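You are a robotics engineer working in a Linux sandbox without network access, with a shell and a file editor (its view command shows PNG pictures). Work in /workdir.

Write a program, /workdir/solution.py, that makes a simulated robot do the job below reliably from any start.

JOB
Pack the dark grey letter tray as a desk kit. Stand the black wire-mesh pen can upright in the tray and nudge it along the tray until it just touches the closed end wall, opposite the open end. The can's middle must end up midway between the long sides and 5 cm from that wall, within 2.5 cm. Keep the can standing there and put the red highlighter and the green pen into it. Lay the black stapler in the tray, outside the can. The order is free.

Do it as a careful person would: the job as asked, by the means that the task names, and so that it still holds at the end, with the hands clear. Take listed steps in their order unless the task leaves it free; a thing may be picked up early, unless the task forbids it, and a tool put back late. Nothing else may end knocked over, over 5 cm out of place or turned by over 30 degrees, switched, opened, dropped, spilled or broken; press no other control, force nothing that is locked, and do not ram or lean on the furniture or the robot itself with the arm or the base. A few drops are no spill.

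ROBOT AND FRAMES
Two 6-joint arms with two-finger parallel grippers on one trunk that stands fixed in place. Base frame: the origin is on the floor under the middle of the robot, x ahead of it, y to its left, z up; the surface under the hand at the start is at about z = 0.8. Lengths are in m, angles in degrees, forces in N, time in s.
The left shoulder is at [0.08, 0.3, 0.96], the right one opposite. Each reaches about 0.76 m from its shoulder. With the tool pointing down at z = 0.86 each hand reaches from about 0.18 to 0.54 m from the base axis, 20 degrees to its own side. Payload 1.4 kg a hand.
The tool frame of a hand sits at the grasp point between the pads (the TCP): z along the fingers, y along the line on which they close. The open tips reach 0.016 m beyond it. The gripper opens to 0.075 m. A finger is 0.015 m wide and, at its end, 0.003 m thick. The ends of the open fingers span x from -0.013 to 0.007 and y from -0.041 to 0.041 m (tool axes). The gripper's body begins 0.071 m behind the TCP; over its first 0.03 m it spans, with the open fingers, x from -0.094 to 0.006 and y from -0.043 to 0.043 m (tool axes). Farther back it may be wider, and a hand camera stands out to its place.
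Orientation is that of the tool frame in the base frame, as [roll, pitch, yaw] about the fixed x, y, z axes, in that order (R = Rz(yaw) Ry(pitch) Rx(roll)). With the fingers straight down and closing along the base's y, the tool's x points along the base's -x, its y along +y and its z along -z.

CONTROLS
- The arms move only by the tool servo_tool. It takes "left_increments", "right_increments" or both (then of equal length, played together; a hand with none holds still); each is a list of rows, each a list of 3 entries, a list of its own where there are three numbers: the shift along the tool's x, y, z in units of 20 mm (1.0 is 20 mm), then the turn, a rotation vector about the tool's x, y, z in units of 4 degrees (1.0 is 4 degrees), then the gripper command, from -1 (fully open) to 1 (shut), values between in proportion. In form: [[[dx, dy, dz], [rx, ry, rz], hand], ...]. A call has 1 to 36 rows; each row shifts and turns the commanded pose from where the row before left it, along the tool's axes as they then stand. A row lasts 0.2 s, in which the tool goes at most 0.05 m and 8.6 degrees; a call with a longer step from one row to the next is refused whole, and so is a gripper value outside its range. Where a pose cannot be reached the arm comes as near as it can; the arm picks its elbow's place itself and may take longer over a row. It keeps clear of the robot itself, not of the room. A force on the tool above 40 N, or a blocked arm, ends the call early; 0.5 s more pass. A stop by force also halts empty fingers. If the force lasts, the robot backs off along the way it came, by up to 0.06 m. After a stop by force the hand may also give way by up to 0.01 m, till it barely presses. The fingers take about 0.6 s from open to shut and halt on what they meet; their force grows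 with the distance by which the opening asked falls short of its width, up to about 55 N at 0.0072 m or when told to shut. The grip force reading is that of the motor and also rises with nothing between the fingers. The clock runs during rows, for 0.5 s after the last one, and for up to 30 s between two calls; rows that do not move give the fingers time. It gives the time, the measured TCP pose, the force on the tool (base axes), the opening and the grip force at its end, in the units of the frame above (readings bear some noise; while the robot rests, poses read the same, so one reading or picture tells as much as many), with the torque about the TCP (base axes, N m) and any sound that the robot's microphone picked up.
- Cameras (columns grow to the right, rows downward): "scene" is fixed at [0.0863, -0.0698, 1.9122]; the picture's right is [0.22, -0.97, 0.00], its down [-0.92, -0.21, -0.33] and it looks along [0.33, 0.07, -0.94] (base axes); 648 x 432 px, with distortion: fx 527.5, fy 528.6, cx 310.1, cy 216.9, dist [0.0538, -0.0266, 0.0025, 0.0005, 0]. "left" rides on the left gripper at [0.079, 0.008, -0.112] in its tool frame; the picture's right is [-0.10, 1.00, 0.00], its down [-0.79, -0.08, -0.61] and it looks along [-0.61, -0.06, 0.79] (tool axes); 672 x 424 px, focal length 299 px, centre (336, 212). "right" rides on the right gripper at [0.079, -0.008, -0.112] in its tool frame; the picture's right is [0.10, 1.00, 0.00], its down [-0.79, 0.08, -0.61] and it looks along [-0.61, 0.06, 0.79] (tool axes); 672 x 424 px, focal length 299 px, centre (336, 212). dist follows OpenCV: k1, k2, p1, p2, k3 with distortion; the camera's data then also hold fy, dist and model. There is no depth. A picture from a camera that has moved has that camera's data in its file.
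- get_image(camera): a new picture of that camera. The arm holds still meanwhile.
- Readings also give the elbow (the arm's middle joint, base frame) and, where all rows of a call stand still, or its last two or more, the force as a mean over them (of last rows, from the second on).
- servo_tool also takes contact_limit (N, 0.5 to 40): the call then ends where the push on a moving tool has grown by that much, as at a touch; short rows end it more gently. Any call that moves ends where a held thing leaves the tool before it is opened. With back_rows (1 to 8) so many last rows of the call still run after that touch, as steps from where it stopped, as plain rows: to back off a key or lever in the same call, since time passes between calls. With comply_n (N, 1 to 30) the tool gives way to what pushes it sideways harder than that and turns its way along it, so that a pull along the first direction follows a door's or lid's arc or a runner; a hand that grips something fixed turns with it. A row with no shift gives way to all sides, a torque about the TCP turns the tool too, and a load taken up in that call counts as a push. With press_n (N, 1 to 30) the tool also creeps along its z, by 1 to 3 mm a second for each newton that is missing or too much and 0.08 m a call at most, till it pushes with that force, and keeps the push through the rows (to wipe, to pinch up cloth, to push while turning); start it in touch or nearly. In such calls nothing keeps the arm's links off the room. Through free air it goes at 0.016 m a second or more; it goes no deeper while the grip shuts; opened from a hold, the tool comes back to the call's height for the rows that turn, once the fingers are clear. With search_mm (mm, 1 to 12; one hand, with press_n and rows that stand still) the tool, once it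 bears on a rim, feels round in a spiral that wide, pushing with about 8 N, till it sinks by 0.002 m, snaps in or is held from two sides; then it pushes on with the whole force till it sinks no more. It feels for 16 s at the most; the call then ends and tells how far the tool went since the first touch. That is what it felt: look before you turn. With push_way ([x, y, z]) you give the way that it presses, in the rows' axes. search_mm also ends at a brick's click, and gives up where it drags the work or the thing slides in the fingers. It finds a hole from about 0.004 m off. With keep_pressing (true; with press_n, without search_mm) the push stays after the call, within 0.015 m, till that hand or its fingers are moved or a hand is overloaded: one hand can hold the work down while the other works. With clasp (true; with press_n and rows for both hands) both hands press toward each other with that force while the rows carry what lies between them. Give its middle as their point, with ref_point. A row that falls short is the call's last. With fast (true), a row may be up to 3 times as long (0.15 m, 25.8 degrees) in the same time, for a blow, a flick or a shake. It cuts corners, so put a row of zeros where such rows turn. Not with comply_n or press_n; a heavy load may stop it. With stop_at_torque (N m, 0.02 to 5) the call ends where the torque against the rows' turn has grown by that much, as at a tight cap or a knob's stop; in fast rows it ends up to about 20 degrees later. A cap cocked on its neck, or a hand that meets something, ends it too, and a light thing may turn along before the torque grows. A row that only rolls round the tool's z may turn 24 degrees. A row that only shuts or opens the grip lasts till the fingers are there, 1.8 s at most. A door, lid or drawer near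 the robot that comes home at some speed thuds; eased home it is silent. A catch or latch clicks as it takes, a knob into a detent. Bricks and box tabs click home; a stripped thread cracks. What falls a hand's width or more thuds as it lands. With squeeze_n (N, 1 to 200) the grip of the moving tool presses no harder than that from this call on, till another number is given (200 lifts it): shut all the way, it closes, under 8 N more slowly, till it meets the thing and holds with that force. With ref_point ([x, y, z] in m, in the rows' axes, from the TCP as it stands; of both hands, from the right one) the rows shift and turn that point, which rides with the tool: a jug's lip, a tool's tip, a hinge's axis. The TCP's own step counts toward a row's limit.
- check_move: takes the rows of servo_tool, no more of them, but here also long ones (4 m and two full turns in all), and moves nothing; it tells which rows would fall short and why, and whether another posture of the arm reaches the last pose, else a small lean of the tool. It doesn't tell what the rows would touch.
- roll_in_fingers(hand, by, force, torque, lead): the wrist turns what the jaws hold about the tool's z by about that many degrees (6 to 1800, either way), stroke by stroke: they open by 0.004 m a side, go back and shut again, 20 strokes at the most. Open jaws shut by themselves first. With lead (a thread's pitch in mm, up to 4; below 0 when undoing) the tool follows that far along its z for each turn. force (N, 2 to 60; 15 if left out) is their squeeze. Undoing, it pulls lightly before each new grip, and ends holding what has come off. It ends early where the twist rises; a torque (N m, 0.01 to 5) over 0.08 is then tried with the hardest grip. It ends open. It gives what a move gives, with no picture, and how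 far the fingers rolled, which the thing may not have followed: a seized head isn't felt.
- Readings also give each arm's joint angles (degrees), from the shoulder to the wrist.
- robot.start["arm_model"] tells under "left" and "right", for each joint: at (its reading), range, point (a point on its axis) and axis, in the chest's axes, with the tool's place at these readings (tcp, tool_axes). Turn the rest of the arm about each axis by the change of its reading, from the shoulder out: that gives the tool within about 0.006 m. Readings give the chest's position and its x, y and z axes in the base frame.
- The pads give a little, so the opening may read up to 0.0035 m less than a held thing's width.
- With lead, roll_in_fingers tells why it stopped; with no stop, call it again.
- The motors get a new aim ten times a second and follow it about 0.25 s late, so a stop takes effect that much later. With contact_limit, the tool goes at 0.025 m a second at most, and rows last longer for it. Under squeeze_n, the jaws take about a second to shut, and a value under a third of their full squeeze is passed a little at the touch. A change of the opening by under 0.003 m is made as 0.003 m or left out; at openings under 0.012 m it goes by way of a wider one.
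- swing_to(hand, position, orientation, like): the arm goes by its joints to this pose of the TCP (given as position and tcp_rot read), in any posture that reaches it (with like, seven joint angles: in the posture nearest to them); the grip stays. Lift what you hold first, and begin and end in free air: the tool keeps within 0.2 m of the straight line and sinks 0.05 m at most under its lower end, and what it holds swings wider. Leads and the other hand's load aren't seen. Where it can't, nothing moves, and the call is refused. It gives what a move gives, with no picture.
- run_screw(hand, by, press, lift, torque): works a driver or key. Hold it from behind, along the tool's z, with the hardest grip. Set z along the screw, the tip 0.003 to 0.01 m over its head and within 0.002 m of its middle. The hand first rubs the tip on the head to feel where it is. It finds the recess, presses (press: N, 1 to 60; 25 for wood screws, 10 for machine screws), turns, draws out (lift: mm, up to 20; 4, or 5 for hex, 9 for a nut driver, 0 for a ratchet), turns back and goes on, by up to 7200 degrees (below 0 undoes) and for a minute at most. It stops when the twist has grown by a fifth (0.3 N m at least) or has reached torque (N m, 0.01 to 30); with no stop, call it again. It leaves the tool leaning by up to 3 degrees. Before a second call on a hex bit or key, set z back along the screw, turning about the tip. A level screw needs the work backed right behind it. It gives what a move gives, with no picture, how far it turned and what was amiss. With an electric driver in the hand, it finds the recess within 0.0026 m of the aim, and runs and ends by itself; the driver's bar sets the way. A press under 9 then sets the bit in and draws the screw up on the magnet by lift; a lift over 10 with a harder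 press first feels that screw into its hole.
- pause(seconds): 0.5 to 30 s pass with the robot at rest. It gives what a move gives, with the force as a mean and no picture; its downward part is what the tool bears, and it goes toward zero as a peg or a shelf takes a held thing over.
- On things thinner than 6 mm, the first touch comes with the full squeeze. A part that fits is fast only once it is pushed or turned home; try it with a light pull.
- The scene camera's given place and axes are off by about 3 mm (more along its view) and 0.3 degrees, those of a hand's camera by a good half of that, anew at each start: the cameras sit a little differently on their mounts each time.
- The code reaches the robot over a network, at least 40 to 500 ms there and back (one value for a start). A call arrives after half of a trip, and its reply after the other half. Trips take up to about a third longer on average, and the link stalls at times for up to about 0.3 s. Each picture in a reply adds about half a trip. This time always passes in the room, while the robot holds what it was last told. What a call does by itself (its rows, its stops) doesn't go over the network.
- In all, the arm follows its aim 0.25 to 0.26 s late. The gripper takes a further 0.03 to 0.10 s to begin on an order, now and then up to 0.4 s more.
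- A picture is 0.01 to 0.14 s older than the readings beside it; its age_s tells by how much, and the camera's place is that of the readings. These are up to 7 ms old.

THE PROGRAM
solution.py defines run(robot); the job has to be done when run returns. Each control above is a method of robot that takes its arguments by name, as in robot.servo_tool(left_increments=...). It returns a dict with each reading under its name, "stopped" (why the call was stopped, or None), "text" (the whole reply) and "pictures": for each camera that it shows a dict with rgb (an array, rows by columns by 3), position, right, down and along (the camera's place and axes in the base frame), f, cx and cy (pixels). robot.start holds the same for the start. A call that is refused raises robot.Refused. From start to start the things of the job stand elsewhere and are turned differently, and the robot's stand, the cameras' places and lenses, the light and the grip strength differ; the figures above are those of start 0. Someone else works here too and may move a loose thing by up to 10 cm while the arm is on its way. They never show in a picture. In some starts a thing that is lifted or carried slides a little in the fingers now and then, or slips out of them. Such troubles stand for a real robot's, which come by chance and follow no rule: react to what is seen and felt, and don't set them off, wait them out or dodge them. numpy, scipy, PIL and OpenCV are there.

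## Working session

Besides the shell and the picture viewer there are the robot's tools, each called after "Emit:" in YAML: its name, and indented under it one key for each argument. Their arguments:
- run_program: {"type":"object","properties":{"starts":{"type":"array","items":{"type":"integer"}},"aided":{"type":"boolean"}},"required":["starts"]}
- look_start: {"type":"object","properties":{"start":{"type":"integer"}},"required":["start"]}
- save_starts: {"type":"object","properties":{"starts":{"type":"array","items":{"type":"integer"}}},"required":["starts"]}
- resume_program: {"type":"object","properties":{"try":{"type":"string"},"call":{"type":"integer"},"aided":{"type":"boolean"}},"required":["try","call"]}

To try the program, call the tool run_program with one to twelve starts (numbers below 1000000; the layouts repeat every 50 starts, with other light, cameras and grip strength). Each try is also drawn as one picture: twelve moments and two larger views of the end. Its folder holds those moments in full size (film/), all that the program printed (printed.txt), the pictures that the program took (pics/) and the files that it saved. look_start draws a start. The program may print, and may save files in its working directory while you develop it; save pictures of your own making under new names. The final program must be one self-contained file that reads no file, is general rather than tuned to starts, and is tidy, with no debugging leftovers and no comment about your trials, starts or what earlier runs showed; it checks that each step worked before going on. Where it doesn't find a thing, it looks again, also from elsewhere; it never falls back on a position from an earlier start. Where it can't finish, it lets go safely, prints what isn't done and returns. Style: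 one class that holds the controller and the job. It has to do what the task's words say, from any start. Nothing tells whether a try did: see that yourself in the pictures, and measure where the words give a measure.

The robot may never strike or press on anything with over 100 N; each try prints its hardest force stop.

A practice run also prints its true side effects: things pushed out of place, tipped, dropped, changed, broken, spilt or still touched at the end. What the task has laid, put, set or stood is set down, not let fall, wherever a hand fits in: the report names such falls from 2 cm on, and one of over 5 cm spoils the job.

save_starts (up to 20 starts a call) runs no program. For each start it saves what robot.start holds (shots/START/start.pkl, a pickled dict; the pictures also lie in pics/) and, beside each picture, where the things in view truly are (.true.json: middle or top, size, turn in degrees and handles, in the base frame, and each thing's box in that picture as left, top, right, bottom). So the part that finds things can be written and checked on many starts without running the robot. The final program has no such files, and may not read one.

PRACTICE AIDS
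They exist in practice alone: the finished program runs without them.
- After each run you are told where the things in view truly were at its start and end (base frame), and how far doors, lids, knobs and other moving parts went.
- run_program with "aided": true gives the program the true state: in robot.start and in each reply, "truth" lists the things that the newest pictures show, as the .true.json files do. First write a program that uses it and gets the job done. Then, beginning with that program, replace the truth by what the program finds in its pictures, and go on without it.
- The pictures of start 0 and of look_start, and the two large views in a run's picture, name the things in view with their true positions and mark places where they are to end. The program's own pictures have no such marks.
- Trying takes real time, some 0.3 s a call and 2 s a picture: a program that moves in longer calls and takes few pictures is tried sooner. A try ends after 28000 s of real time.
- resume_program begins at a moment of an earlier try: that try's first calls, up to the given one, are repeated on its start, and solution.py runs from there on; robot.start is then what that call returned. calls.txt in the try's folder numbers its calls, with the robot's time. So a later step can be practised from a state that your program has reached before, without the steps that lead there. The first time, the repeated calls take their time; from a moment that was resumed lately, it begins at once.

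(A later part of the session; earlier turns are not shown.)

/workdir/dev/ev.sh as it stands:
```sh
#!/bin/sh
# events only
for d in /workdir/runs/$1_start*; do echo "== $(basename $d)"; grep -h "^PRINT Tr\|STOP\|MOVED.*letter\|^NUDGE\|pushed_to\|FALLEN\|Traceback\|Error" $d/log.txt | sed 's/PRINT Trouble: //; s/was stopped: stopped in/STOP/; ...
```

Emit:
run_program:
  starts: [113,106,126,154,159,182,175,152,165,167,171,158]
  aided: true

```text
start 113: the program ran to its end; ended at 684 s after 255 calls; force stops 0; side effects: none; picture: runs/029_start113/film.png
truly, at the start (base frame, m): pen pot middle [0.569, -0.103, 0.849], turned -164.0 degrees; letter tray top [0.711, 0.128, 0.804], turned 82.0 degrees; highlighter middle [0.33, -0.178, 0.808], turned -25.0 degrees; pen middle [0.356, 0.039, 0.805], turned -152.0 degrees; stapler middle [0.349, 0.198, 0.816], turned 168.0 degrees; stapler arm middle [0.348, 0.198, 0.841], turned to -0.0 degrees (shut 0.0, open 9.0); folded cleaning cloth middle [0.398, -0.428, 0.803], its own corners [[0.316, -0.351, 0.801], [0.316, -0.358, 0.803], [0.32, -0.358, 0.804], [0.327, -0.354, 0.805]], 27% lying open; sponge middle [0.57, -0.45, 0.816]; blood counter tube drawer middle [0.608, 0.56, 0.902], slid to 0.0 (shut 0.0, open 0.11); keyboard middle [0.455, 0.641, 0.813], turned -88.0 degrees; top letter tray middle [0.711, 0.128, 0.835], turned 82.0 degrees; tube rocker middle [0.72, -0.5, 0.852], turned -90.0 degrees; tube rocker cradle middle [0.73, -0.5, 0.894], turned to 0.0 degrees (shut -22.0, open 22.0); tube rocker power switch middle [0.631, -0.605, 0.821], turned to -12.0 degrees (shut -12.0, open 12.0); counter's lyse bottle middle [0.785, 0.385, 0.884], turned -90.0 degrees; blood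 counter lyse feed arm middle [0.801, 0.385, 0.958], turned to -0.0 degrees (shut 0.0, open 90.0)
truly, at the end (base frame, m): pen pot middle [0.587, 0.139, 0.853], turned -169.0 degrees; letter tray top [0.711, 0.128, 0.804], turned 82.0 degrees; highlighter middle [0.601, 0.156, 0.869], turned 46.0 degrees; pen middle [0.59, 0.113, 0.877], turned -59.0 degrees; stapler middle [0.74, 0.152, 0.82], turned -20.0 degrees; folded cleaning cloth middle [0.398, -0.428, 0.803], its own corners [[0.316, -0.351, 0.801], [0.316, -0.358, 0.803], [0.32, -0.358, 0.804], [0.327, -0.354, 0.805]], 27% lying open; keyboard middle [0.455, 0.641, 0.813], turned -88.0 degrees; sponge middle [0.57, -0.45, 0.816]; blood counter tube drawer middle [0.608, 0.56, 0.902], slid to 0.0 (shut 0.0, open 0.11)
truly, parts that move: stapler arm turns from 0 (shut) to 9 (open) degrees: -0 at the start, -0 to -0 on the way, -0 at the end; blood counter tube drawer slides from 0 (shut) to 110 (open) mm: 0 at the start, 0 to 0 on the way, 0 at the end; tube rocker cradle turns from -22 (shut) to 22 (open) degrees: 0 at the start, 0 to 0 on the way, 0 at the end; tube rocker power switch turns from -12 (shut) to 12 (open) degrees: -12 at the start, -12 to -12 on the way, -12 at the end; blood counter lyse feed arm turns from 0 (shut) to 90 (open) degrees: -0 at the start, -0 to -0 on the way, -0 at the end; blood counter control key slides from 0 (shut) to 2 (open) mm: -0 at the start, -0 to -0 on the way, -0 at the end; blood counter count key slides from 0 (shut) to 2 (open) mm: -0 at the start, -0 to -0 on the way, -0 at the end; blood counter clean key slides from 0 (shut) to 2 (open) mm: -0 at the start, -0 to -0 on the way, -0 at the end
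The desk kit is packed.

start 106: the program ran to its end; ended at 279 s after 87 calls; force stops 0; side effects: none; picture: runs/029_start106/film.png
truly, at the start (base frame, m): pen pot middle [0.789, -0.258, 0.849], turned 173.0 degrees; letter tray top [0.759, 0.06, 0.804], turned 52.0 degrees; highlighter middle [0.494, -0.221, 0.808], turned -180.0 degrees; pen middle [0.498, -0.069, 0.805], turned -68.0 degrees; stapler middle [0.443, 0.065, 0.816], turned -1.0 degrees; folded cleaning cloth middle [0.498, -0.428, 0.803], its own corners [[0.416, -0.351, 0.801], [0.416, -0.358, 0.803], [0.42, -0.358, 0.804], [0.427, -0.354, 0.805]], 27% lying open; stapler arm middle [0.444, 0.065, 0.841], turned to -0.0 degrees (shut 0.0, open 9.0); keyboard middle [0.555, 0.51, 0.813], turned -88.0 degrees; sponge middle [0.67, -0.45, 0.816]; blood counter tube drawer middle [0.708, 0.56, 0.902], slid to 0.0 (shut 0.0, open 0.11); top letter tray middle [0.759, 0.06, 0.835], turned 52.0 degrees
truly, at the end (base frame, m): pen pot middle [0.821, -0.263, 0.849], turned 156.0 degrees; letter tray top [0.759, 0.06, 0.804], turned 52.0 degrees; highlighter middle [0.494, -0.221, 0.808], turned -180.0 degrees; pen middle [0.498, -0.069, 0.805], turned -68.0 degrees; stapler middle [0.706, 0.08, 0.82], turned -16.0 degrees; folded cleaning cloth middle [0.498, -0.428, 0.803], its own corners [[0.416, -0.351, 0.801], [0.416, -0.358, 0.803], [0.42, -0.358, 0.804], [0.427, -0.354, 0.805]], 27% lying open; keyboard middle [0.555, 0.51, 0.813], turned -88.0 degrees
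truly, parts that move: stapler arm turns from 0 (shut) to 9 (open) degrees: -0 at the start, -0 to -0 on the way, -0 at the end; blood counter tube drawer slides from 0 (shut) to 110 (open) mm: 0 at the start, 0 to 0 on the way, 0 at the end; blood counter clean key slides from 0 (shut) to 2 (open) mm: -0 at the start, -0 to -0 on the way, -0 at the end; blood counter control key slides from 0 (shut) to 2 (open) mm: -0 at the start, -0 to -0 on the way, -0 at the end; blood counter lyse feed arm turns from 0 (shut) to 90 (open) degrees: -0 at the start, -0 to -0 on the way, -0 at the end; tube rocker cradle turns from -22 (shut) to 22 (open) degrees: 0 at the start, 0 to 0 on the way, 0 at the end; tube rocker power switch turns from -12 (shut) to 12 (open) degrees: -12 at the start, -12 to -12 on the way, -12 at the end; bench disinfectant trigger turns from 0 (shut) to 20 (open) degrees: -0 at the start, -0 to -0 on the way, -0 at the end
Not done: can, nudge, highlighter, pen

start 126: the program ran to its end; ended at 507 s after 183 calls; force stops 0; side effects: none; picture: runs/029_start126/film.png
truly, at the start (base frame, m): pen pot middle [0.457, -0.396, 0.849], turned -39.0 degrees; letter tray top [0.649, -0.047, 0.804], turned -129.0 degrees; highlighter middle [0.352, -0.253, 0.808], turned 153.0 degrees; pen middle [0.285, -0.097, 0.805], turned 15.0 degrees; stapler middle [0.333, 0.102, 0.816], turned 110.0 degrees; folded cleaning cloth middle [0.348, -0.578, 0.803], its own corners [[0.266, -0.501, 0.801], [0.266, -0.508, 0.803], [0.27, -0.508, 0.804], [0.277, -0.504, 0.805]], 27% lying open; stapler arm middle [0.333, 0.103, 0.841], turned to -0.0 degrees (shut 0.0, open 9.0); keyboard middle [0.405, 0.514, 0.813], turned -88.0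 degrees; blood counter control key middle [0.538, 0.335, 1.025], slid to -0.0 (shut 0.0, open 0.002); blood counter tube drawer middle [0.558, 0.41, 0.902], slid to 0.0 (shut 0.0, open 0.11); sponge middle [0.52, -0.6, 0.816]; blood counter clean key middle [0.538, 0.335, 1.06], slid to -0.0 (shut 0.0, open 0.002); blood counter count key middle [0.538, 0.4, 1.06], slid to -0.0 (shut 0.0, open 0.002); tube rocker power switch middle [0.581, -0.755, 0.821], turned to -12.0 degrees (shut -12.0, open 12.0); tip cabinet top drawer middle [0.453, -0.778, 0.613], slid to 0.0 (shut 0.0, open 0.4); deep cabinet top drawer middle [0.431, 0.315, 0.502], slid to 0.0 (shut 0.0, open 0.4)
truly, at the end (base frame, m): pen pot middle [0.753, -0.118, 0.853], turned 29.0 degrees; highlighter middle [0.775, -0.113, 0.869], turned -6.0 degrees; pen middle [0.731, -0.104, 0.878], turned 161.0 degrees; stapler middle [0.604, -0.042, 0.82], turned 140.0 degrees; folded cleaning cloth middle [0.348, -0.578, 0.803], its own corners [[0.266, -0.501, 0.801], [0.266, -0.508, 0.803], [0.27, -0.508, 0.804], [0.277, -0.504, 0.805]], 27% lying open; keyboard middle [0.405, 0.514, 0.813], turned -88.0 degrees; blood counter count key middle [0.538, 0.4, 1.06], slid to -0.0 (shut 0.0, open 0.002); blood counter control key middle [0.538, 0.335, 1.025], slid to -0.0 (shut 0.0, open 0.002); blood counter clean key middle [0.538, 0.335, 1.06], slid to -0.0 (shut 0.0, open 0.002); blood counter tube drawer middle [0.558, 0.41, 0.902], slid to 0.0 (shut 0.0, open 0.11); sponge middle [0.52, -0.6, 0.816]; blood counter power switch middle [0.536, 0.71, 0.921], turned to 12.0 degrees (shut -12.0, open 12.0)
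truly, parts that move: stapler arm turns from 0 (shut) to 9 (open) degrees: -0 at the start, -0 to -0 on the way, -0 at the end; blood counter control key slides from 0 (shut) to 2 (open) mm: -0 at the start, -0 to -0 on the way, -0 at the end; blood counter tube drawer slides from 0 (shut) to 110 (open) mm: 0 at the start, 0 to 0 on the way, 0 at the end; blood counter clean key slides from 0 (shut) to 2 (open) mm: -0 at the start, -0 to -0 on the way, -0 at the end; blood counter count key slides from 0 (shut) to 2 (open) mm: -0 at the start, -0 to -0 on the way, -0 at the end; tube rocker power switch turns from -12 (shut) to 12 (open) degrees: -12 at the start, -12 to -12 on the way, -12 at the end; tip cabinet top drawer slides from 0 (shut) to 400 (open) mm: 0 at the start, 0 to 0 on the way, 0 at the end; deep cabinet top drawer slides from 0 (shut) to 400 (open) mm: 0 at the start, 0 to 0 on the way, 0 at the end
The desk kit is packed.

start 154: the program ran to its end; ended at 832 s after 319 calls; force stops 0; side effects: none; picture: runs/029_start154/film.png
truly, at the start (base frame, m): pen pot middle [0.66, -0.238, 0.849], turned 161.0 degrees; letter tray top [0.757, 0.094, 0.804], turned 52.0 degrees; highlighter middle [0.434, -0.188, 0.808], turned 166.0 degrees; pen middle [0.416, 0.11, 0.805], turned 75.0 degrees; stapler middle [0.438, 0.259, 0.816], turned -158.0 degrees; stapler arm middle [0.437, 0.258, 0.841], turned to -0.0 degrees (shut 0.0, open 9.0); folded cleaning cloth middle [0.498, -0.428, 0.803], its own corners [[0.416, -0.351, 0.801], [0.416, -0.358, 0.803], [0.42, -0.358, 0.804], [0.427, -0.354, 0.805]], 27% lying open; sponge middle [0.67, -0.45, 0.816]; keyboard middle [0.514, 0.61, 0.813], turned -88.0 degrees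; blood counter control key middle [0.688, 0.485, 1.025], slid to -0.0 (shut 0.0, open 0.002); blood counter tube drawer middle [0.708, 0.56, 0.902], slid to 0.0 (shut 0.0, open 0.11); top letter tray middle [0.757, 0.094, 0.835], turned 52.0 degrees
truly, at the end (base frame, m): pen pot middle [0.656, 0.167, 0.853], turned -159.0 degrees; letter tray top [0.757, 0.094, 0.804], turned 52.0 degrees; highlighter middle [0.675, 0.159, 0.869], turned -7.0 degrees; pen middle [0.675, 0.18, 0.875], turned -146.0 degrees; stapler middle [0.757, 0.054, 0.82], turned 161.0 degrees; folded cleaning cloth middle [0.498, -0.428, 0.803], its own corners [[0.416, -0.351, 0.801], [0.416, -0.358, 0.803], [0.42, -0.358, 0.804], [0.427, -0.354, 0.805]], 27% lying open; keyboard middle [0.514, 0.61, 0.813], turned -88.0 degrees
truly, parts that move: stapler arm turns from 0 (shut) to 9 (open) degrees: -0 at the start, -0 to -0 on the way, -0 at the end; blood counter control key slides from 0 (shut) to 2 (open) mm: -0 at the start, -0 to -0 on the way, -0 at the end; blood counter tube drawer slides from 0 (shut) to 110 (open) mm: 0 at the start, 0 to 0 on the way, 0 at the end; blood counter clean key slides from 0 (shut) to 2 (open) mm: -0 at the start, -0 to -0 on the way, -0 at the end; blood counter lyse feed arm turns from 0 (shut) to 90 (open) degrees: -0 at the start, -0 to -0 on the way, -0 at the end; blood counter diluent feed arm turns from 0 (shut) to 90 (open) degrees: -0 at the start, -0 to -0 on the way, -0 at the end; tube rocker cradle turns from -22 (shut) to 22 (open) degrees: 0 at the start, 0 to 0 on the way, 0 at the end; tube rocker power switch turns from -12 (shut) to 12 (open) degrees: -12 at the start, -12 to -12 on the way, -12 at the end
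The desk kit is packed.

start 159: the program ran to its end; ended at 628 s after 262 calls; force stops 0; side effects: none; picture: runs/029_start159/film.png
truly, at the start (base frame, m): pen pot middle [0.656, -0.186, 0.849], turned 136.0 degrees; letter tray top [0.809, 0.121, 0.804], turned 164.0 degrees; highlighter middle [0.557, -0.058, 0.808], turned -53.0 degrees; pen middle [0.543, 0.156, 0.805], turned -152.0 degrees; stapler middle [0.384, 0.358, 0.816], turned -131.0 degrees; stapler arm middle [0.383, 0.357, 0.841], turned to -0.0 degrees (shut 0.0, open 9.0); folded cleaning cloth middle [0.448, -0.378, 0.803], its own corners [[0.366, -0.301, 0.801], [0.366, -0.308, 0.803], [0.37, -0.308, 0.804], [0.377, -0.304, 0.805]], 27% lying open; sponge middle [0.62, -0.4, 0.816]; tube rocker power switch middle [0.681, -0.555, 0.821], turned to -12.0 degrees (shut -12.0, open 12.0); keyboard middle [0.54, 0.66, 0.813], turned -88.0 degrees; blood counter tube drawer middle [0.658, 0.61, 0.902], slid to 0.0 (shut 0.0, open 0.11); tube rocker middle [0.77, -0.45, 0.852], turned -90.0 degrees; tube rocker cradle middle [0.78, -0.45, 0.894], turned to 0.0 degrees (shut -22.0, open 22.0)
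truly, at the end (base frame, m): pen pot middle [0.779, 0.006, 0.853], turned 177.0 degrees; highlighter middle [0.773, 0.009, 0.863], turned 38.0 degrees; pen middle [0.78, -0.011, 0.869], turned -152.0 degrees; stapler middle [0.779, 0.093, 0.82], turned 162.0 degrees; folded cleaning cloth middle [0.448, -0.378, 0.803], its own corners [[0.366, -0.301, 0.801], [0.366, -0.308, 0.803], [0.37, -0.308, 0.804], [0.377, -0.304, 0.805]], 27% lying open; keyboard middle [0.54, 0.66, 0.813], turned -88.0 degrees
truly, parts that move: stapler arm turns from 0 (shut) to 9 (open) degrees: -0 at the start, -0 to -0 on the way, -0 at the end; tube rocker power switch turns from -12 (shut) to 12 (open) degrees: -12 at the start, -12 to -12 on the way, -12 at the end; blood counter tube drawer slides from 0 (shut) to 110 (open) mm: 0 at the start, 0 to 0 on the way, 0 at the end; tube rocker cradle turns from -22 (shut) to 22 (open) degrees: 0 at the start, 0 to 0 on the way, 0 at the end; blood counter control key slides from 0 (shut) to 2 (open) mm: -0 at the start, -0 to -0 on the way, -0 at the end; blood counter clean key slides from 0 (shut) to 2 (open) mm: -0 at the start, -0 to -0 on the way, -0 at the end; blood counter lyse feed arm turns from 0 (shut) to 90 (open) degrees: -0 at the start, -0 to -0 on the way, -0 at the end; blood counter diluent feed arm turns from 0 (shut) to 90 (open) degrees: -0 at the start, -0 to -0 on the way, -0 at the end
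The desk kit is packed.

start 182: the program ran to its end; ended at 548 s after 209 calls; force stops 0; side effects: none; picture: runs/029_start182/film.png
truly, at the start (base frame, m): pen pot middle [0.642, -0.11, 0.849], turned 152.0 degrees; letter tray top [0.745, 0.171, 0.804], turned 101.0 degrees; highlighter middle [0.386, -0.055, 0.808], turned -39.0 degrees; pen middle [0.501, 0.113, 0.805], turned -99.0 degrees; stapler middle [0.407, 0.259, 0.816], turned -52.0 degrees; stapler arm middle [0.408, 0.258, 0.841], turned to -0.0 degrees (shut 0.0, open 9.0); folded cleaning cloth middle [0.448, -0.328, 0.803], its own corners [[0.366, -0.251, 0.801], [0.366, -0.258, 0.803], [0.37, -0.258, 0.804], [0.377, -0.254, 0.805]], 27% lying open; sponge middle [0.62, -0.35, 0.816]; top letter tray middle [0.745, 0.171, 0.835], turned 101.0 degrees; tube rocker middle [0.77, -0.4, 0.852], turned -90.0 degrees; tube rocker cradle middle [0.78, -0.4, 0.894], turned to 0.0 degrees (shut -22.0, open 22.0); blood counter tube drawer middle [0.658, 0.66, 0.902], slid to 0.0 (shut 0.0, open 0.11); keyboard middle [0.557, 0.71, 0.813], turned -88.0 degrees
truly, at the end (base frame, m): pen pot middle [0.627, 0.15, 0.853], turned -177.0 degrees; letter tray top [0.746, 0.17, 0.804], turned 101.0 degrees; highlighter middle [0.632, 0.142, 0.864], turned -134.0 degrees; pen middle [0.605, 0.15, 0.875], turned -165.0 degrees; stapler middle [0.771, 0.201, 0.82], turned -3.0 degrees; folded cleaning cloth middle [0.448, -0.328, 0.803], its own corners [[0.366, -0.251, 0.801], [0.366, -0.258, 0.803], [0.37, -0.258, 0.804], [0.377, -0.254, 0.805]], 27% lying open
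truly, parts that move: stapler arm turns from 0 (shut) to 9 (open) degrees: -0 at the start, -0 to -0 on the way, -0 at the end; tube rocker cradle turns from -22 (shut) to 22 (open) degrees: 0 at the start, 0 to 0 on the way, 0 at the end; blood counter tube drawer slides from 0 (shut) to 110 (open) mm: 0 at the start, 0 to 0 on the way, 0 at the end; blood counter clean key slides from 0 (shut) to 2 (open) mm: -0 at the start, -0 to -0 on the way, -0 at the end; blood counter control key slides from 0 (shut) to 2 (open) mm: -0 at the start, -0 to -0 on the way, -0 at the end; blood counter lyse feed arm turns from 0 (shut) to 90 (open) degrees: -0 at the start, -0 to -0 on the way, -0 at the end; blood counter count key slides from 0 (shut) to 2 (open) mm: -0 at the start, -0 to -0 on the way, -0 at the end; blood counter diluent feed arm turns from 0 (shut) to 90 (open) degrees: -0 at the start, -0 to -0 on the way, -0 at the end
The desk kit is packed.

start 175: the program ran to its end; ended at 732 s after 266 calls; force stops 0; side effects: none; picture: runs/029_start175/film.png
truly, at the start (base frame, m): pen pot middle [0.643, 0.021, 0.849], turned 82.0 degrees; letter tray top [0.664, 0.301, 0.804], turned 6.0 degrees; highlighter middle [0.486, 0.044, 0.808], turned -78.0 degrees; pen middle [0.412, 0.224, 0.805], turned -99.0 degrees; stapler middle [0.47, 0.414, 0.816], turned 90.0 degrees; stapler arm middle [0.47, 0.415, 0.841], turned to -0.0 degrees (shut 0.0, open 9.0); folded cleaning cloth middle [0.498, -0.378, 0.803], its own corners [[0.416, -0.301, 0.801], [0.416, -0.308, 0.803], [0.42, -0.308, 0.804], [0.427, -0.304, 0.805]], 27% lying open; top letter tray middle [0.664, 0.301, 0.835], turned 6.0 degrees; blood counter control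 key middle [0.688, 0.535, 1.025], slid to -0.0 (shut 0.0, open 0.002); blood counter clean key middle [0.688, 0.535, 1.06], slid to -0.0 (shut 0.0, open 0.002); tube rocker power switch middle [0.731, -0.555, 0.821], turned to -12.0 degrees (shut -12.0, open 12.0); tip cabinet top drawer middle [0.603, -0.578, 0.613], slid to 0.0 (shut 0.0, open 0.4); blood counter tube drawer middle [0.708, 0.61, 0.902], slid to 0.0 (shut 0.0, open 0.11)
truly, at the end (base frame, m): pen pot middle [0.653, 0.425, 0.853], turned 93.0 degrees; letter tray top [0.665, 0.302, 0.804], turned 5.0 degrees; highlighter middle [0.665, 0.426, 0.869], turned 8.0 degrees; pen middle [0.64, 0.402, 0.877], turned -131.0 degrees; stapler middle [0.665, 0.308, 0.82], turned 21.0 degrees; folded cleaning cloth middle [0.498, -0.378, 0.803], its own corners [[0.416, -0.301, 0.801], [0.416, -0.308, 0.803], [0.42, -0.308, 0.804], [0.427, -0.304, 0.805]], 27% lying open
truly, parts that move: stapler arm turns from 0 (shut) to 9 (open) degrees: -0 at the start, -0 to -0 on the way, -0 at the end; blood counter control key slides from 0 (shut) to 2 (open) mm: -0 at the start, -0 to -0 on the way, -0 at the end; blood counter clean key slides from 0 (shut) to 2 (open) mm: -0 at the start, -0 to -0 on the way, -0 at the end; tube rocker power switch turns from -12 (shut) to 12 (open) degrees: -12 at the start, -12 to -12 on the way, -12 at the end; tip cabinet top drawer slides from 0 (shut) to 400 (open) mm: 0 at the start, 0 to 0 on the way, 0 at the end; blood counter tube drawer slides from 0 (shut) to 110 (open) mm: 0 at the start, 0 to 0 on the way, 0 at the end; blood counter count key slides from 0 (shut) to 2 (open) mm: -0 at the start, -0 to -0 on the way, -0 at the end; blood counter lyse feed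 arm turns from 0 (shut) to 90 (open) degrees: -0 at the start, -0 to -0 on the way, -0 at the end
The desk kit is packed.

start 152: the program ran to its end; ended at 646 s after 263 calls; force stops 0; side effects: none; picture: runs/029_start152/film.png
truly, at the start (base frame, m): pen pot middle [0.679, -0.093, 0.849], turned 102.0 degrees; letter tray top [0.744, 0.197, 0.804], turned 63.0 degrees; highlighter middle [0.475, -0.19, 0.808], turned 120.0 degrees; pen middle [0.425, 0.004, 0.805], turned 132.0 degrees; stapler middle [0.441, 0.319, 0.816], turned 131.0 degrees; stapler arm middle [0.44, 0.32, 0.841], turned to -0.0 degrees (shut 0.0, open 9.0); folded cleaning cloth middle [0.498, -0.378, 0.803], its own corners [[0.416, -0.301, 0.801], [0.416, -0.308, 0.803], [0.42, -0.308, 0.804], [0.427, -0.304, 0.805]], 27% lying open; sponge middle [0.67, -0.4, 0.816]; top letter tray middle [0.744, 0.197, 0.835], turned 63.0 degrees; keyboard middle [0.519, 0.66, 0.813], turned -88.0 degrees; tube rocker power switch middle [0.731, -0.555, 0.821], turned to -12.0 degrees (shut -12.0, open 12.0); blood counter tube drawer middle [0.708, 0.61, 0.902], slid to 0.0 (shut 0.0, open 0.11); tip cabinet top drawer middle [0.603, -0.578, 0.613], slid to 0.0 (shut 0.0, open 0.4)
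truly, at the end (base frame, m): pen pot middle [0.636, 0.257, 0.853], turned 127.0 degrees; letter tray top [0.744, 0.197, 0.804], turned 63.0 degrees; highlighter middle [0.651, 0.255, 0.869], turned -14.0 degrees; pen middle [0.632, 0.251, 0.878], turned -159.0 degrees; stapler middle [0.752, 0.158, 0.82], turned 171.0 degrees; folded cleaning cloth middle [0.498, -0.378, 0.803], its own corners [[0.416, -0.301, 0.801], [0.416, -0.308, 0.803], [0.42, -0.308, 0.804], [0.427, -0.304, 0.805]], 27% lying open; keyboard middle [0.519, 0.66, 0.813], turned -88.0 degrees
truly, parts that move: stapler arm turns from 0 (shut) to 9 (open) degrees: -0 at the start, -0 to -0 on the way, -0 at the end; tube rocker power switch turns from -12 (shut) to 12 (open) degrees: -12 at the start, -12 to -12 on the way, -12 at the end; blood counter tube drawer slides from 0 (shut) to 110 (open) mm: 0 at the start, 0 to 0 on the way, 0 at the end; tip cabinet top drawer slides from 0 (shut) to 400 (open) mm: 0 at the start, 0 to 0 on the way, 0 at the end; blood counter clean key slides from 0 (shut) to 2 (open) mm: -0 at the start, -0 to -0 on the way, -0 at the end; blood counter control key slides from 0 (shut) to 2 (open) mm: -0 at the start, -0 to -0 on the way, -0 at the end; blood counter count key slides from 0 (shut) to 2 (open) mm: -0 at the start, -0 to -0 on the way, -0 at the end; blood counter lyse feed arm turns from 0 (shut) to 90 (open) degrees: -0 at the start, -0 to -0 on the way, -0 at the end
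The desk kit is packed.

start 165: the program ran to its end; ended at 569 s after 221 calls; force stops 0; side effects: none; picture: runs/029_start165/film.png
truly, at the start (base frame, m): pen pot middle [0.759, -0.226, 0.849], turned -170.0 degrees; letter tray top [0.699, 0.063, 0.804], turned 19.0 degrees; highlighter middle [0.53, -0.24, 0.808], turned -163.0 degrees; pen middle [0.421, -0.063, 0.805], turned 136.0 degrees; stapler middle [0.457, 0.205, 0.816], turned 89.0 degrees; stapler arm middle [0.457, 0.206, 0.841], turned to -0.0 degrees (shut 0.0, open 9.0); folded cleaning cloth middle [0.498, -0.428, 0.803], its own corners [[0.416, -0.351, 0.801], [0.416, -0.358, 0.803], [0.42, -0.358, 0.804], [0.427, -0.354, 0.805]], 27% lying open; keyboard middle [0.555, 0.515, 0.813], turned -88.0 degrees; sponge middle [0.67, -0.45, 0.816]; top letter tray middle [0.699, 0.063, 0.835], turned 19.0 degrees; blood counter tube drawer middle [0.708, 0.56, 0.902], slid to 0.0 (shut 0.0, open 0.11)
truly, at the end (base frame, m): pen pot middle [0.66, 0.183, 0.853], turned -151.0 degrees; letter tray top [0.699, 0.064, 0.804], turned 19.0 degrees; highlighter middle [0.683, 0.18, 0.869], turned 157.0 degrees; pen middle [0.647, 0.166, 0.875], turned -143.0 degrees; stapler middle [0.725, -0.019, 0.82], turned 20.0 degrees; folded cleaning cloth middle [0.498, -0.428, 0.803], its own corners [[0.416, -0.351, 0.801], [0.416, -0.358, 0.803], [0.42, -0.358, 0.804], [0.427, -0.354, 0.805]], 27% lying open; keyboard middle [0.555, 0.515, 0.813], turned -88.0 degrees
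truly, parts that move: stapler arm turns from 0 (shut) to 9 (open) degrees: -0 at the start, -0 to -0 on the way, -0 at the end; blood counter tube drawer slides from 0 (shut) to 110 (open) mm: 0 at the start, 0 to 0 on the way, 0 at the end; blood counter clean key slides from 0 (shut) to 2 (open) mm: -0 at the start, -0 to -0 on the way, -0 at the end; blood counter control key slides from 0 (shut) to 2 (open) mm: -0 at the start, -0 to -0 on the way, -0 at the end; blood counter count key slides from 0 (shut) to 2 (open) mm: -0 at the start, -0 to -0 on the way, -0 at the end; tube rocker cradle turns from -22 (shut) to 22 (open) degrees: 0 at the start, 0 to 0 on the way, 0 at the end; tube rocker power switch turns from -12 (shut) to 12 (open) degrees: -12 at the start, -12 to -12 on the way, -12 at the end; bench disinfectant trigger turns from 0 (shut) to 20 (open) degrees: -0 at the start, -0 to -0 on the way, -0 at the end
The desk kit is packed.

start 167: the program ran to its end; ended at 482 s after 198 calls; force stops 0; side effects: none; picture: runs/029_start167/film.png
truly, at the start (base frame, m): pen pot middle [0.679, -0.128, 0.849], turned 133.0 degrees; letter tray top [0.633, 0.094, 0.804], turned 85.0 degrees; highlighter middle [0.337, -0.04, 0.808], turned -71.0 degrees; pen middle [0.411, 0.069, 0.805], turned 77.0 degrees; stapler middle [0.326, 0.252, 0.816], turned -54.0 degrees; stapler arm middle [0.327, 0.251, 0.841], turned to -0.0 degrees (shut 0.0, open 9.0); folded cleaning cloth middle [0.398, -0.528, 0.803], its own corners [[0.316, -0.451, 0.801], [0.316, -0.458, 0.803], [0.32, -0.458, 0.804], [0.327, -0.454, 0.805]], 27% lying open; blood counter control key middle [0.588, 0.385, 1.025], slid to -0.0 (shut 0.0, open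 0.002); blood counter tube drawer middle [0.608, 0.46, 0.902], slid to 0.0 (shut 0.0, open 0.11); blood counter clean key middle [0.588, 0.385, 1.06], slid to -0.0 (shut 0.0, open 0.002); blood counter count key middle [0.588, 0.45, 1.06], slid to -0.0 (shut 0.0, open 0.002); sponge middle [0.57, -0.55, 0.816]; top letter tray middle [0.633, 0.094, 0.835], turned 85.0 degrees; keyboard middle [0.455, 0.654, 0.813], turned -88.0 degrees; counter's lyse bottle middle [0.785, 0.285, 0.884], turned -90.0 degrees; deep cabinet top drawer middle [0.481, 0.365, 0.502], slid to 0.0 (shut 0.0, open 0.4)
truly, at the end (base frame, m): pen pot middle [0.508, 0.101, 0.853], turned 152.0 degrees; letter tray top [0.632, 0.094, 0.804], turned 85.0 degrees; highlighter middle [0.516, 0.113, 0.869], turned 40.0 degrees; pen middle [0.518, 0.082, 0.875], turned 146.0 degrees; stapler middle [0.651, 0.102, 0.82], turned -26.0 degrees; folded cleaning cloth middle [0.398, -0.528, 0.803], its own corners [[0.316, -0.451, 0.801], [0.316, -0.458, 0.803], [0.32, -0.458, 0.804], [0.327, -0.454, 0.805]], 27% lying open; keyboard middle [0.455, 0.654, 0.813], turned -88.0 degrees; blood counter count key middle [0.588, 0.45, 1.06], slid to -0.0 (shut 0.0, open 0.002); blood counter control key middle [0.588, 0.385, 1.025], slid to -0.0 (shut 0.0, open 0.002); blood counter clean key middle [0.588, 0.385, 1.06], slid to -0.0 (shut 0.0, open 0.002); sponge middle [0.57, -0.55, 0.816]; blood counter tube drawer middle [0.608, 0.46, 0.902], slid to 0.0 (shut 0.0, open 0.11)
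truly, parts that move: stapler arm turns from 0 (shut) to 9 (open) degrees: -0 at the start, -0 to -0 on the way, -0 at the end; blood counter control key slides from 0 (shut) to 2 (open) mm: -0 at the start, -0 to -0 on the way, -0 at the end; blood counter tube drawer slides from 0 (shut) to 110 (open) mm: 0 at the start, 0 to 0 on the way, 0 at the end; blood counter clean key slides from 0 (shut) to 2 (open) mm: -0 at the start, -0 to -0 on the way, -0 at the end; blood counter count key slides from 0 (shut) to 2 (open) mm: -0 at the start, -0 to -0 on the way, -0 at the end; deep cabinet top drawer slides from 0 (shut) to 400 (open) mm: 0 at the start, 0 to 0 on the way, 0 at the end; blood counter lyse feed arm turns from 0 (shut) to 90 (open) degrees: -0 at the start, -0 to -0 on the way, -0 at the end; tube rocker cradle turns from -22 (shut) to 22 (open) degrees: 0 at the start, 0 to 0 on the way, 0 at the end
The desk kit is packed.

start 171: the program ran to its end; ended at 474 s after 182 calls; force stops 0; side effects: none; picture: runs/029_start171/film.png
truly, at the start (base frame, m): pen pot middle [0.606, -0.206, 0.849], turned 52.0 degrees; letter tray top [0.695, 0.083, 0.804], turned 36.0 degrees; highlighter middle [0.383, -0.162, 0.808], turned -156.0 degrees; pen middle [0.394, 0.038, 0.805], turned -63.0 degrees; stapler middle [0.375, 0.205, 0.816], turned -101.0 degrees; stapler arm middle [0.375, 0.204, 0.841], turned to -0.0 degrees (shut 0.0, open 9.0); folded cleaning cloth middle [0.448, -0.378, 0.803], its own corners [[0.366, -0.301, 0.801], [0.366, -0.308, 0.803], [0.37, -0.308, 0.804], [0.377, -0.304, 0.805]], 27% lying open; sponge middle [0.62, -0.4, 0.816]; keyboard middle [0.505, 0.582, 0.813], turned -88.0 degrees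; blood counter control key middle [0.638, 0.535, 1.025], slid to -0.0 (shut 0.0, open 0.002); top letter tray middle [0.695, 0.083, 0.835], turned 36.0 degrees; blood counter clean key middle [0.638, 0.535, 1.06], slid to -0.0 (shut 0.0, open 0.002); tube rocker power switch middle [0.681, -0.555, 0.821], turned to -12.0 degrees (shut -12.0, open 12.0); blood counter tube drawer middle [0.658, 0.61, 0.902], slid to 0.0 (shut 0.0, open 0.11); tube rocker middle [0.77, -0.45, 0.852], turned -90.0 degrees; tube rocker cradle middle [0.78, -0.45, 0.894], turned to 0.0 degrees (shut -22.0, open 22.0)
truly, at the end (base frame, m): pen pot middle [0.623, 0.185, 0.853], turned 111.0 degrees; highlighter middle [0.643, 0.18, 0.869], turned 10.0 degrees; pen middle [0.605, 0.174, 0.874], turned -131.0 degrees; stapler middle [0.689, 0.057, 0.82], turned -28.0 degrees; folded cleaning cloth middle [0.448, -0.378, 0.803], its own corners [[0.366, -0.301, 0.801], [0.366, -0.308, 0.803], [0.37, -0.308, 0.804], [0.377, -0.304, 0.805]], 27% lying open; keyboard middle [0.505, 0.582, 0.813], turned -88.0 degrees; blood counter control key middle [0.638, 0.535, 1.025], slid to -0.0 (shut 0.0, open 0.002); blood counter clean key middle [0.638, 0.535, 1.06], slid to -0.0 (shut 0.0, open 0.002)
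truly, parts that move: stapler arm turns from 0 (shut) to 9 (open) degrees: -0 at the start, -0 to -0 on the way, -0 at the end; blood counter control key slides from 0 (shut) to 2 (open) mm: -0 at the start, -0 to -0 on the way, -0 at the end; blood counter clean key slides from 0 (shut) to 2 (open) mm: -0 at the start, -0 to -0 on the way, -0 at the end; tube rocker power switch turns from -12 (shut) to 12 (open) degrees: -12 at the start, -12 to -12 on the way, -12 at the end; blood counter tube drawer slides from 0 (shut) to 110 (open) mm: 0 at the start, 0 to 0 on the way, 0 at the end; tube rocker cradle turns from -22 (shut) to 22 (open) degrees: 0 at the start, 0 to 0 on the way, 0 at the end; tip cabinet top drawer slides from 0 (shut) to 400 (open) mm: 0 at the start, 0 to 0 on the way, 0 at the end; blood counter lyse feed arm turns from 0 (shut) to 90 (open) degrees: -0 at the start, -0 to -0 on the way, -0 at the end
The desk kit is packed.

start 158: the program ran to its end; ended at 558 s after 225 calls; force stops 0; side effects: none; picture: runs/029_start158/film.png
truly, at the start (base frame, m): pen pot middle [0.585, -0.255, 0.849], turned 53.0 degrees; letter tray top [0.596, 0.113, 0.804], turned -71.0 degrees; highlighter middle [0.483, -0.162, 0.808], turned 103.0 degrees; pen middle [0.368, -0.204, 0.805], turned -24.0 degrees; stapler middle [0.325, 0.183, 0.816], turned 60.0 degrees; stapler arm middle [0.326, 0.184, 0.841], turned to -0.0 degrees (shut 0.0, open 9.0); folded cleaning cloth middle [0.398, -0.428, 0.803], its own corners [[0.316, -0.351, 0.801], [0.316, -0.358, 0.803], [0.32, -0.358, 0.804], [0.327, -0.354, 0.805]], 27% lying open; sponge middle [0.57, -0.45, 0.816]; keyboard middle [0.455, 0.521, 0.813], turned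 -88.0 degrees; top letter tray middle [0.596, 0.113, 0.835], turned -71.0 degrees; blood counter control key middle [0.588, 0.485, 1.025], slid to -0.0 (shut 0.0, open 0.002); blood counter clean key middle [0.588, 0.485, 1.06], slid to -0.0 (shut 0.0, open 0.002); blood counter tube drawer middle [0.608, 0.56, 0.902], slid to 0.0 (shut 0.0, open 0.11); blood counter count key middle [0.588, 0.55, 1.06], slid to -0.0 (shut 0.0, open 0.002); tube rocker middle [0.72, -0.5, 0.852], turned -90.0 degrees; tube rocker power switch middle [0.631, -0.605, 0.821], turned to -12.0 degrees (shut -12.0, open 12.0)
truly, at the end (base frame, m): pen pot middle [0.713, 0.154, 0.853], turned 50.0 degrees; letter tray top [0.596, 0.113, 0.804], turned -71.0 degrees; highlighter middle [0.726, 0.15, 0.869], turned -2.0 degrees; pen middle [0.696, 0.149, 0.873], turned -140.0 degrees; stapler middle [0.548, 0.134, 0.82], turned 20.0 degrees; folded cleaning cloth middle [0.398, -0.428, 0.803], its own corners [[0.316, -0.351, 0.801], [0.316, -0.358, 0.803], [0.32, -0.358, 0.804], [0.327, -0.354, 0.805]], 27% lying open; keyboard middle [0.455, 0.521, 0.813], turned -88.0 degrees; blood counter control key middle [0.588, 0.485, 1.025], slid to -0.0 (shut 0.0, open 0.002); blood counter clean key middle [0.588, 0.485, 1.06], slid to -0.0 (shut 0.0, open 0.002); blood counter count key middle [0.588, 0.55, 1.06], slid to -0.0 (shut 0.0, open 0.002); blood counter tube drawer middle [0.608, 0.56, 0.902], slid to 0.0 (shut 0.0, open 0.11); sponge middle [0.57, -0.45, 0.816]
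truly, parts that move: stapler arm turns from 0 (shut) to 9 (open) degrees: -0 at the start, -0 to -0 on the way, -0 at the end; blood counter control key slides from 0 (shut) to 2 (open) mm: -0 at the start, -0 to -0 on the way, -0 at the end; blood counter clean key slides from 0 (shut) to 2 (open) mm: -0 at the start, -0 to -0 on the way, -0 at the end; blood counter tube drawer slides from 0 (shut) to 110 (open) mm: 0 at the start, 0 to 0 on the way, 0 at the end; blood counter count key slides from 0 (shut) to 2 (open) mm: -0 at the start, -0 to -0 on the way, -0 at the end; tube rocker power switch turns from -12 (shut) to 12 (open) degrees: -12 at the start, -12 to -12 on the way, -12 at the end; tube rocker cradle turns from -22 (shut) to 22 (open) degrees: 0 at the start, 0 to 0 on the way, 0 at the end; blood counter lyse feed arm turns from 0 (shut) to 90 (open) degrees: -0 at the start, -0 to -0 on the way, -0 at the end
The desk kit is packed.
```

```bash
cd /workdir; dev/ev.sh 029; awk '/SURVEY #21/,0' runs/029_start106/log.txt | grep -v "^    #.*\(park\)" | cut -c1-220 | sed -n 1,48p
```

```text
== 029_start106
the can is not in the fingers;found no way to move the can;found no way to move the can;found no way to move the can;found no way to move the can;found no way to move the can;found no way to move the can;found no way to move the can;
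   end [-247 217 0] true [-248 216 0]
== 029_start113
NUDGE from [55 1 4] l 1.7 w60 a1; pushed_to -12.5;the fingers met something on the way to the stapler;
   end [122 4 4] true [124 6 4]
== 029_start126
NUDGE from [67 -28 4] r 1.1 w60 a0; pushed_to -0.6;
   end [126 13 4] true [125 10 4]
== 029_start152
the right hand does not see the tray where it was;NUDGE from [68 33 4] l 1.4 w59 a-3; pushed_to -1.3;
   end [119 -10 4] true [123 -4 4]
== 029_start154
NUDGE from [58 32 4] l 4.0 w50 a8; pushed_to -10.4;NUDGE from [119 8 4] l 1.2 w53 a0; pushed_to -5.9;the left hand does not see the tray where it was;
   end [123 3 4] true [125 5 4]
== 029_start158
NUDGE from [47 -5 4] l 0.8 w59 a0; pushed_to 0.2;
   end [127 1 4] true [124 1 4]
== 029_start159
the right hand does not see the can where it was;NUDGE from [77 -56 4] l 2.8 w58 a0; pushed_to -2.2;
   end [118 7 4] true [119 2 4]
== 029_start165
NUDGE from [57 35 4] l 1.4 w60 a0; pushed_to -5.5;
   end [125 -4 4] true [125 -2 4]
== 029_start167
NUDGE from [59 -4 4] l 1.3 w58 a0; tray #71 [-2 0 0] ; pushed_to -3.2;the left hand does not see the stapler where it was;
   end [124 5 4] true [124 4 4]
== 029_start171
NUDGE from [65 29 4] l 0.9 w60 a0; pushed_to -0.1;
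   end [124 -3 4] true [125 -2 4]
== 029_start175
NUDGE from [57 -6 4] l 0.7 w59 a0; pushed_to -2.5; STOP #100 withdraw<pick<work ;the left arm STOP row 9 (left hand): slip; STOP #223 withdraw<pick<work ;the left arm STOP row 6 (left hand): slip;
   end [124 -1 4] true [124 1 4]
== 029_start182
NUDGE from [54 -28 4] l 1.8 w53 a0; pushed_to -4.9;NUDGE from [113 -1 4] l 1.3 w60 a-1; pushed_to -3.3; tray #129 [2 -1 0] ;
   end [119 -1 4] true [121 -3 4]
SURVEY #21 tra 0.80/1.0[-3 2]+0 | can 0.46/1.0[-2 2] | sta 0.65/1.0[-4 -0]+1 | hig 0.59/1.0[-4 0]+1 | pen 0.62/1.0[-2 1]+1 [] can in tray [-220 232 0] true [-219 232 0]
PLAN can right 4.4 stand None
    #22 t78 r jaws<pick<work n2 at [198 -513 1038] e[-1 1 -1] a0.4 F[3 -0 2] w0.0519  
    #24 t84 r travel<travel<show<approach<pick n25 at [648 -276 995] e[-1 1 -2] a0.3 F[-7 -1 -0] w0.0519  
  sight #25 r show<approach<pick<work [  6  37  69  21  -8 -30] off [ 0.1 -0.7  1.  -0.8 -0.9  7.1] jump [0 -1 -1] tra 0.56/0.6[-3 2]+0 *can 0.60/0.9[-2 1]
    #26 t88 r travel<travel<approach<pick n11 at [780 -296 978] e[-2 -1 -1] a0.6 F[-6 -1 1] w0.0519  
    #28 t91 r descend<pick<work n5 at [789 -296 944] e[1 -1 1] a0.5 F[4 0 1] w0.0519  
  sight #29 r descend<pick<work [  3  71  33   3 -14  -2] off [ 0.6 -1.   1.5  0.7 -0.8  7. ] jump [-1 5 -5] *can 0.64/0.7[-3 1]
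    #30 t94 r descend<pick<work n5 at [788 -295 914] e[-1 0 -5] a0.4 F[-14 -0 1] w0.0519  
  sight #31 r descend<pick<work [  3  72  34   1 -14  -2] off [ 0.7 -0.8  1.5 -0.2 -0.9  6.9] jump [3 1 1] *can 0.55/0.6[-5 1]
    #32 t96 r land<land<descend<pick n4 at [787 -296 903] e[-1 0 2] a0.2 F[10 0 -2] w0.0519  
    #33 t98 r land<land<descend<pick n4 at [788 -296 888] e[1 0 -1] a0.2 F[-16 -0 2] w0.0519  
  landed -1
  MOVED #34 pen pot [789 -258 849] by [13 -8 1] yaw 173.0 158.0 tilt 2
    #34 t101 r jaws<pick<work n2 at [792 -299 896] e[3 -3 7] a1.6 F[-1 0 2] w0.0070  
    #35 t103 r withdraw<pick<work n9 at [781 -298 962] e[-2 -2 -16] a2.9 F[12 0 -0] w0.0070 held-err [-13 7 8] tilt 0/0 
  load #36 can 0.14/0.4 change [0 0 -0] [0. 0. 0.] before held-err [-13 7 8] tilt 0/0 after held-err [-13 7 8] tilt 0/0
PRINT Trouble: the can is not in the fingers
    #37 t106 r withdraw<rise<set_aside<recover n7 at [769 -299 1009] e[-4 -1 -16] a2.3 F[17 1 1] w0.0070 held-err [-13 9 7] tilt 4/4 
    #39 t111 r travel<travel<set_down<set_aside n4 at [782 -297 978] e[-1 -1 -1] a0.2 F[-17 -1 -3] w0.0070 held-err [-14 8 6] tilt 3/3 
    #40 t113 r descend<set_down<set_aside<recov n5 at [787 -295 945] e[1 1 3] a0.5 F[-15 -1 -2] w0.0066 held-err [-16 8 8] tilt 2/4 
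    #41 t114 r descend<set_down<set_aside<recov n5 at [787 -295 916] e[-0 1 -3] a0.4 F[-4 -0 0] w0.0020 held-err [-25 11 14] tilt 0/4 
    #42 t116 r land<land<descend<set_down n4 at [788 -296 905] e[1 -0 4] a0.2 F[-6 -1 -0] w0.0020 held-err [-24 9 14] tilt 0/4 
    #43 t118 r land<land<descend<set_down n6 at [794 -296 904] e[7 -0 23] a3.8 F[-7 0 2] w0.0020 held-err [-26 8 10] tilt 4/7 
  landed 15
  release can [819 -266 854] yaw 152.0 tilt 7 foot 0.798
  MOVED #44 pen pot [819 -266 854] by [3 4 -5] yaw 152.0 156.0 tilt 0
    #44 t119 r jaws<release<release<set_down<se n2 at [793 -296 900] e[6 -1 19] a3.7 F[-4 1 2] w0.0363  
    #45 t122 r withdraw<release<release<set_dow n9 at [783 -296 976] e[-0 0 5] a1.1 F[-4 0 -2] w0.0363  
  released can [821 -263 849] yaw 156.0 tilt 0 foot 0.8
SURVEY #47 tra 0.80/1.0[-3 2]+0 | can 0.45/1.0[-2 2] | sta 0.66/1.0[-5 -0]+1 | hig 0.59/1.0[-4 0]+1 | pen 0.63/1.0[-2 1]+1 [] can in tray [-248 217 0] true [-248 216 0]
PLAN can inf
PRINT Trouble: found no way to move the can
SURVEY #48 tra 0.80/1.0[-4 2]+0 | can 0.45/1.0[-2 2] | sta 0.65/1.0[-4 -0]+1 | hig 0.59/1.0[-4 0]+0 | pen 0.62/1.0[-2 1]+1 [] can in tray [-248 216 -0] true [-248 216 0]
PLAN can inf
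PRINT Trouble: found no way to move the can
SURVEY #49 tra 0.80/1.0[-3 2]+0 | can 0.45/1.0[-2 2] | sta 0.65/1.0[-5 -0]+1 | hig 0.58/1.0[-4 0]+0 | pen 0.62/1.0[-2 1]+1 [] can in tray [-248 216 0] true [-248 216 0]
PLAN can inf
PRINT Trouble: found no way to move the can
SURVEY #50 tra 0.80/1.0[-3 2]+0 | can 0.45/1.0[-2 2] | sta 0.65/1.0[-4 -0]+0 | hig 0.58/1.0[-4 0]+0 | pen 0.62/1.0[-2 1]+1 [] can in tray [-248 216 0] true [-248 216 0]
PLAN can inf
PRINT Trouble: found no way to move the can
SURVEY #51 tra 0.80/1.0[-3 2]+0 | can 0.45/1.0[-1 2] | sta 0.65/1.0[-4 -0]+1 | hig 0.58/1.0[-4 0]+0 | pen 0.62/1.0[-2 1]+1 [] can in tray [-248 216 0] true [-248 216 0]
PLAN can inf
PRINT Trouble: found no way to move the can
SURVEY #52 tra 0.80/1.0[-4 2]+0 | can 0.45/1.0[-2 2] | sta 0.65/1.0[-4 -0]+1 | hig 0.59/1.0[-4 0]+0 | pen 0.63/1.0[-2 1]+1 [] can in tray [-248 217 0] true [-248 216 0]
PLAN can inf
PRINT Trouble: found no way to move the can
```

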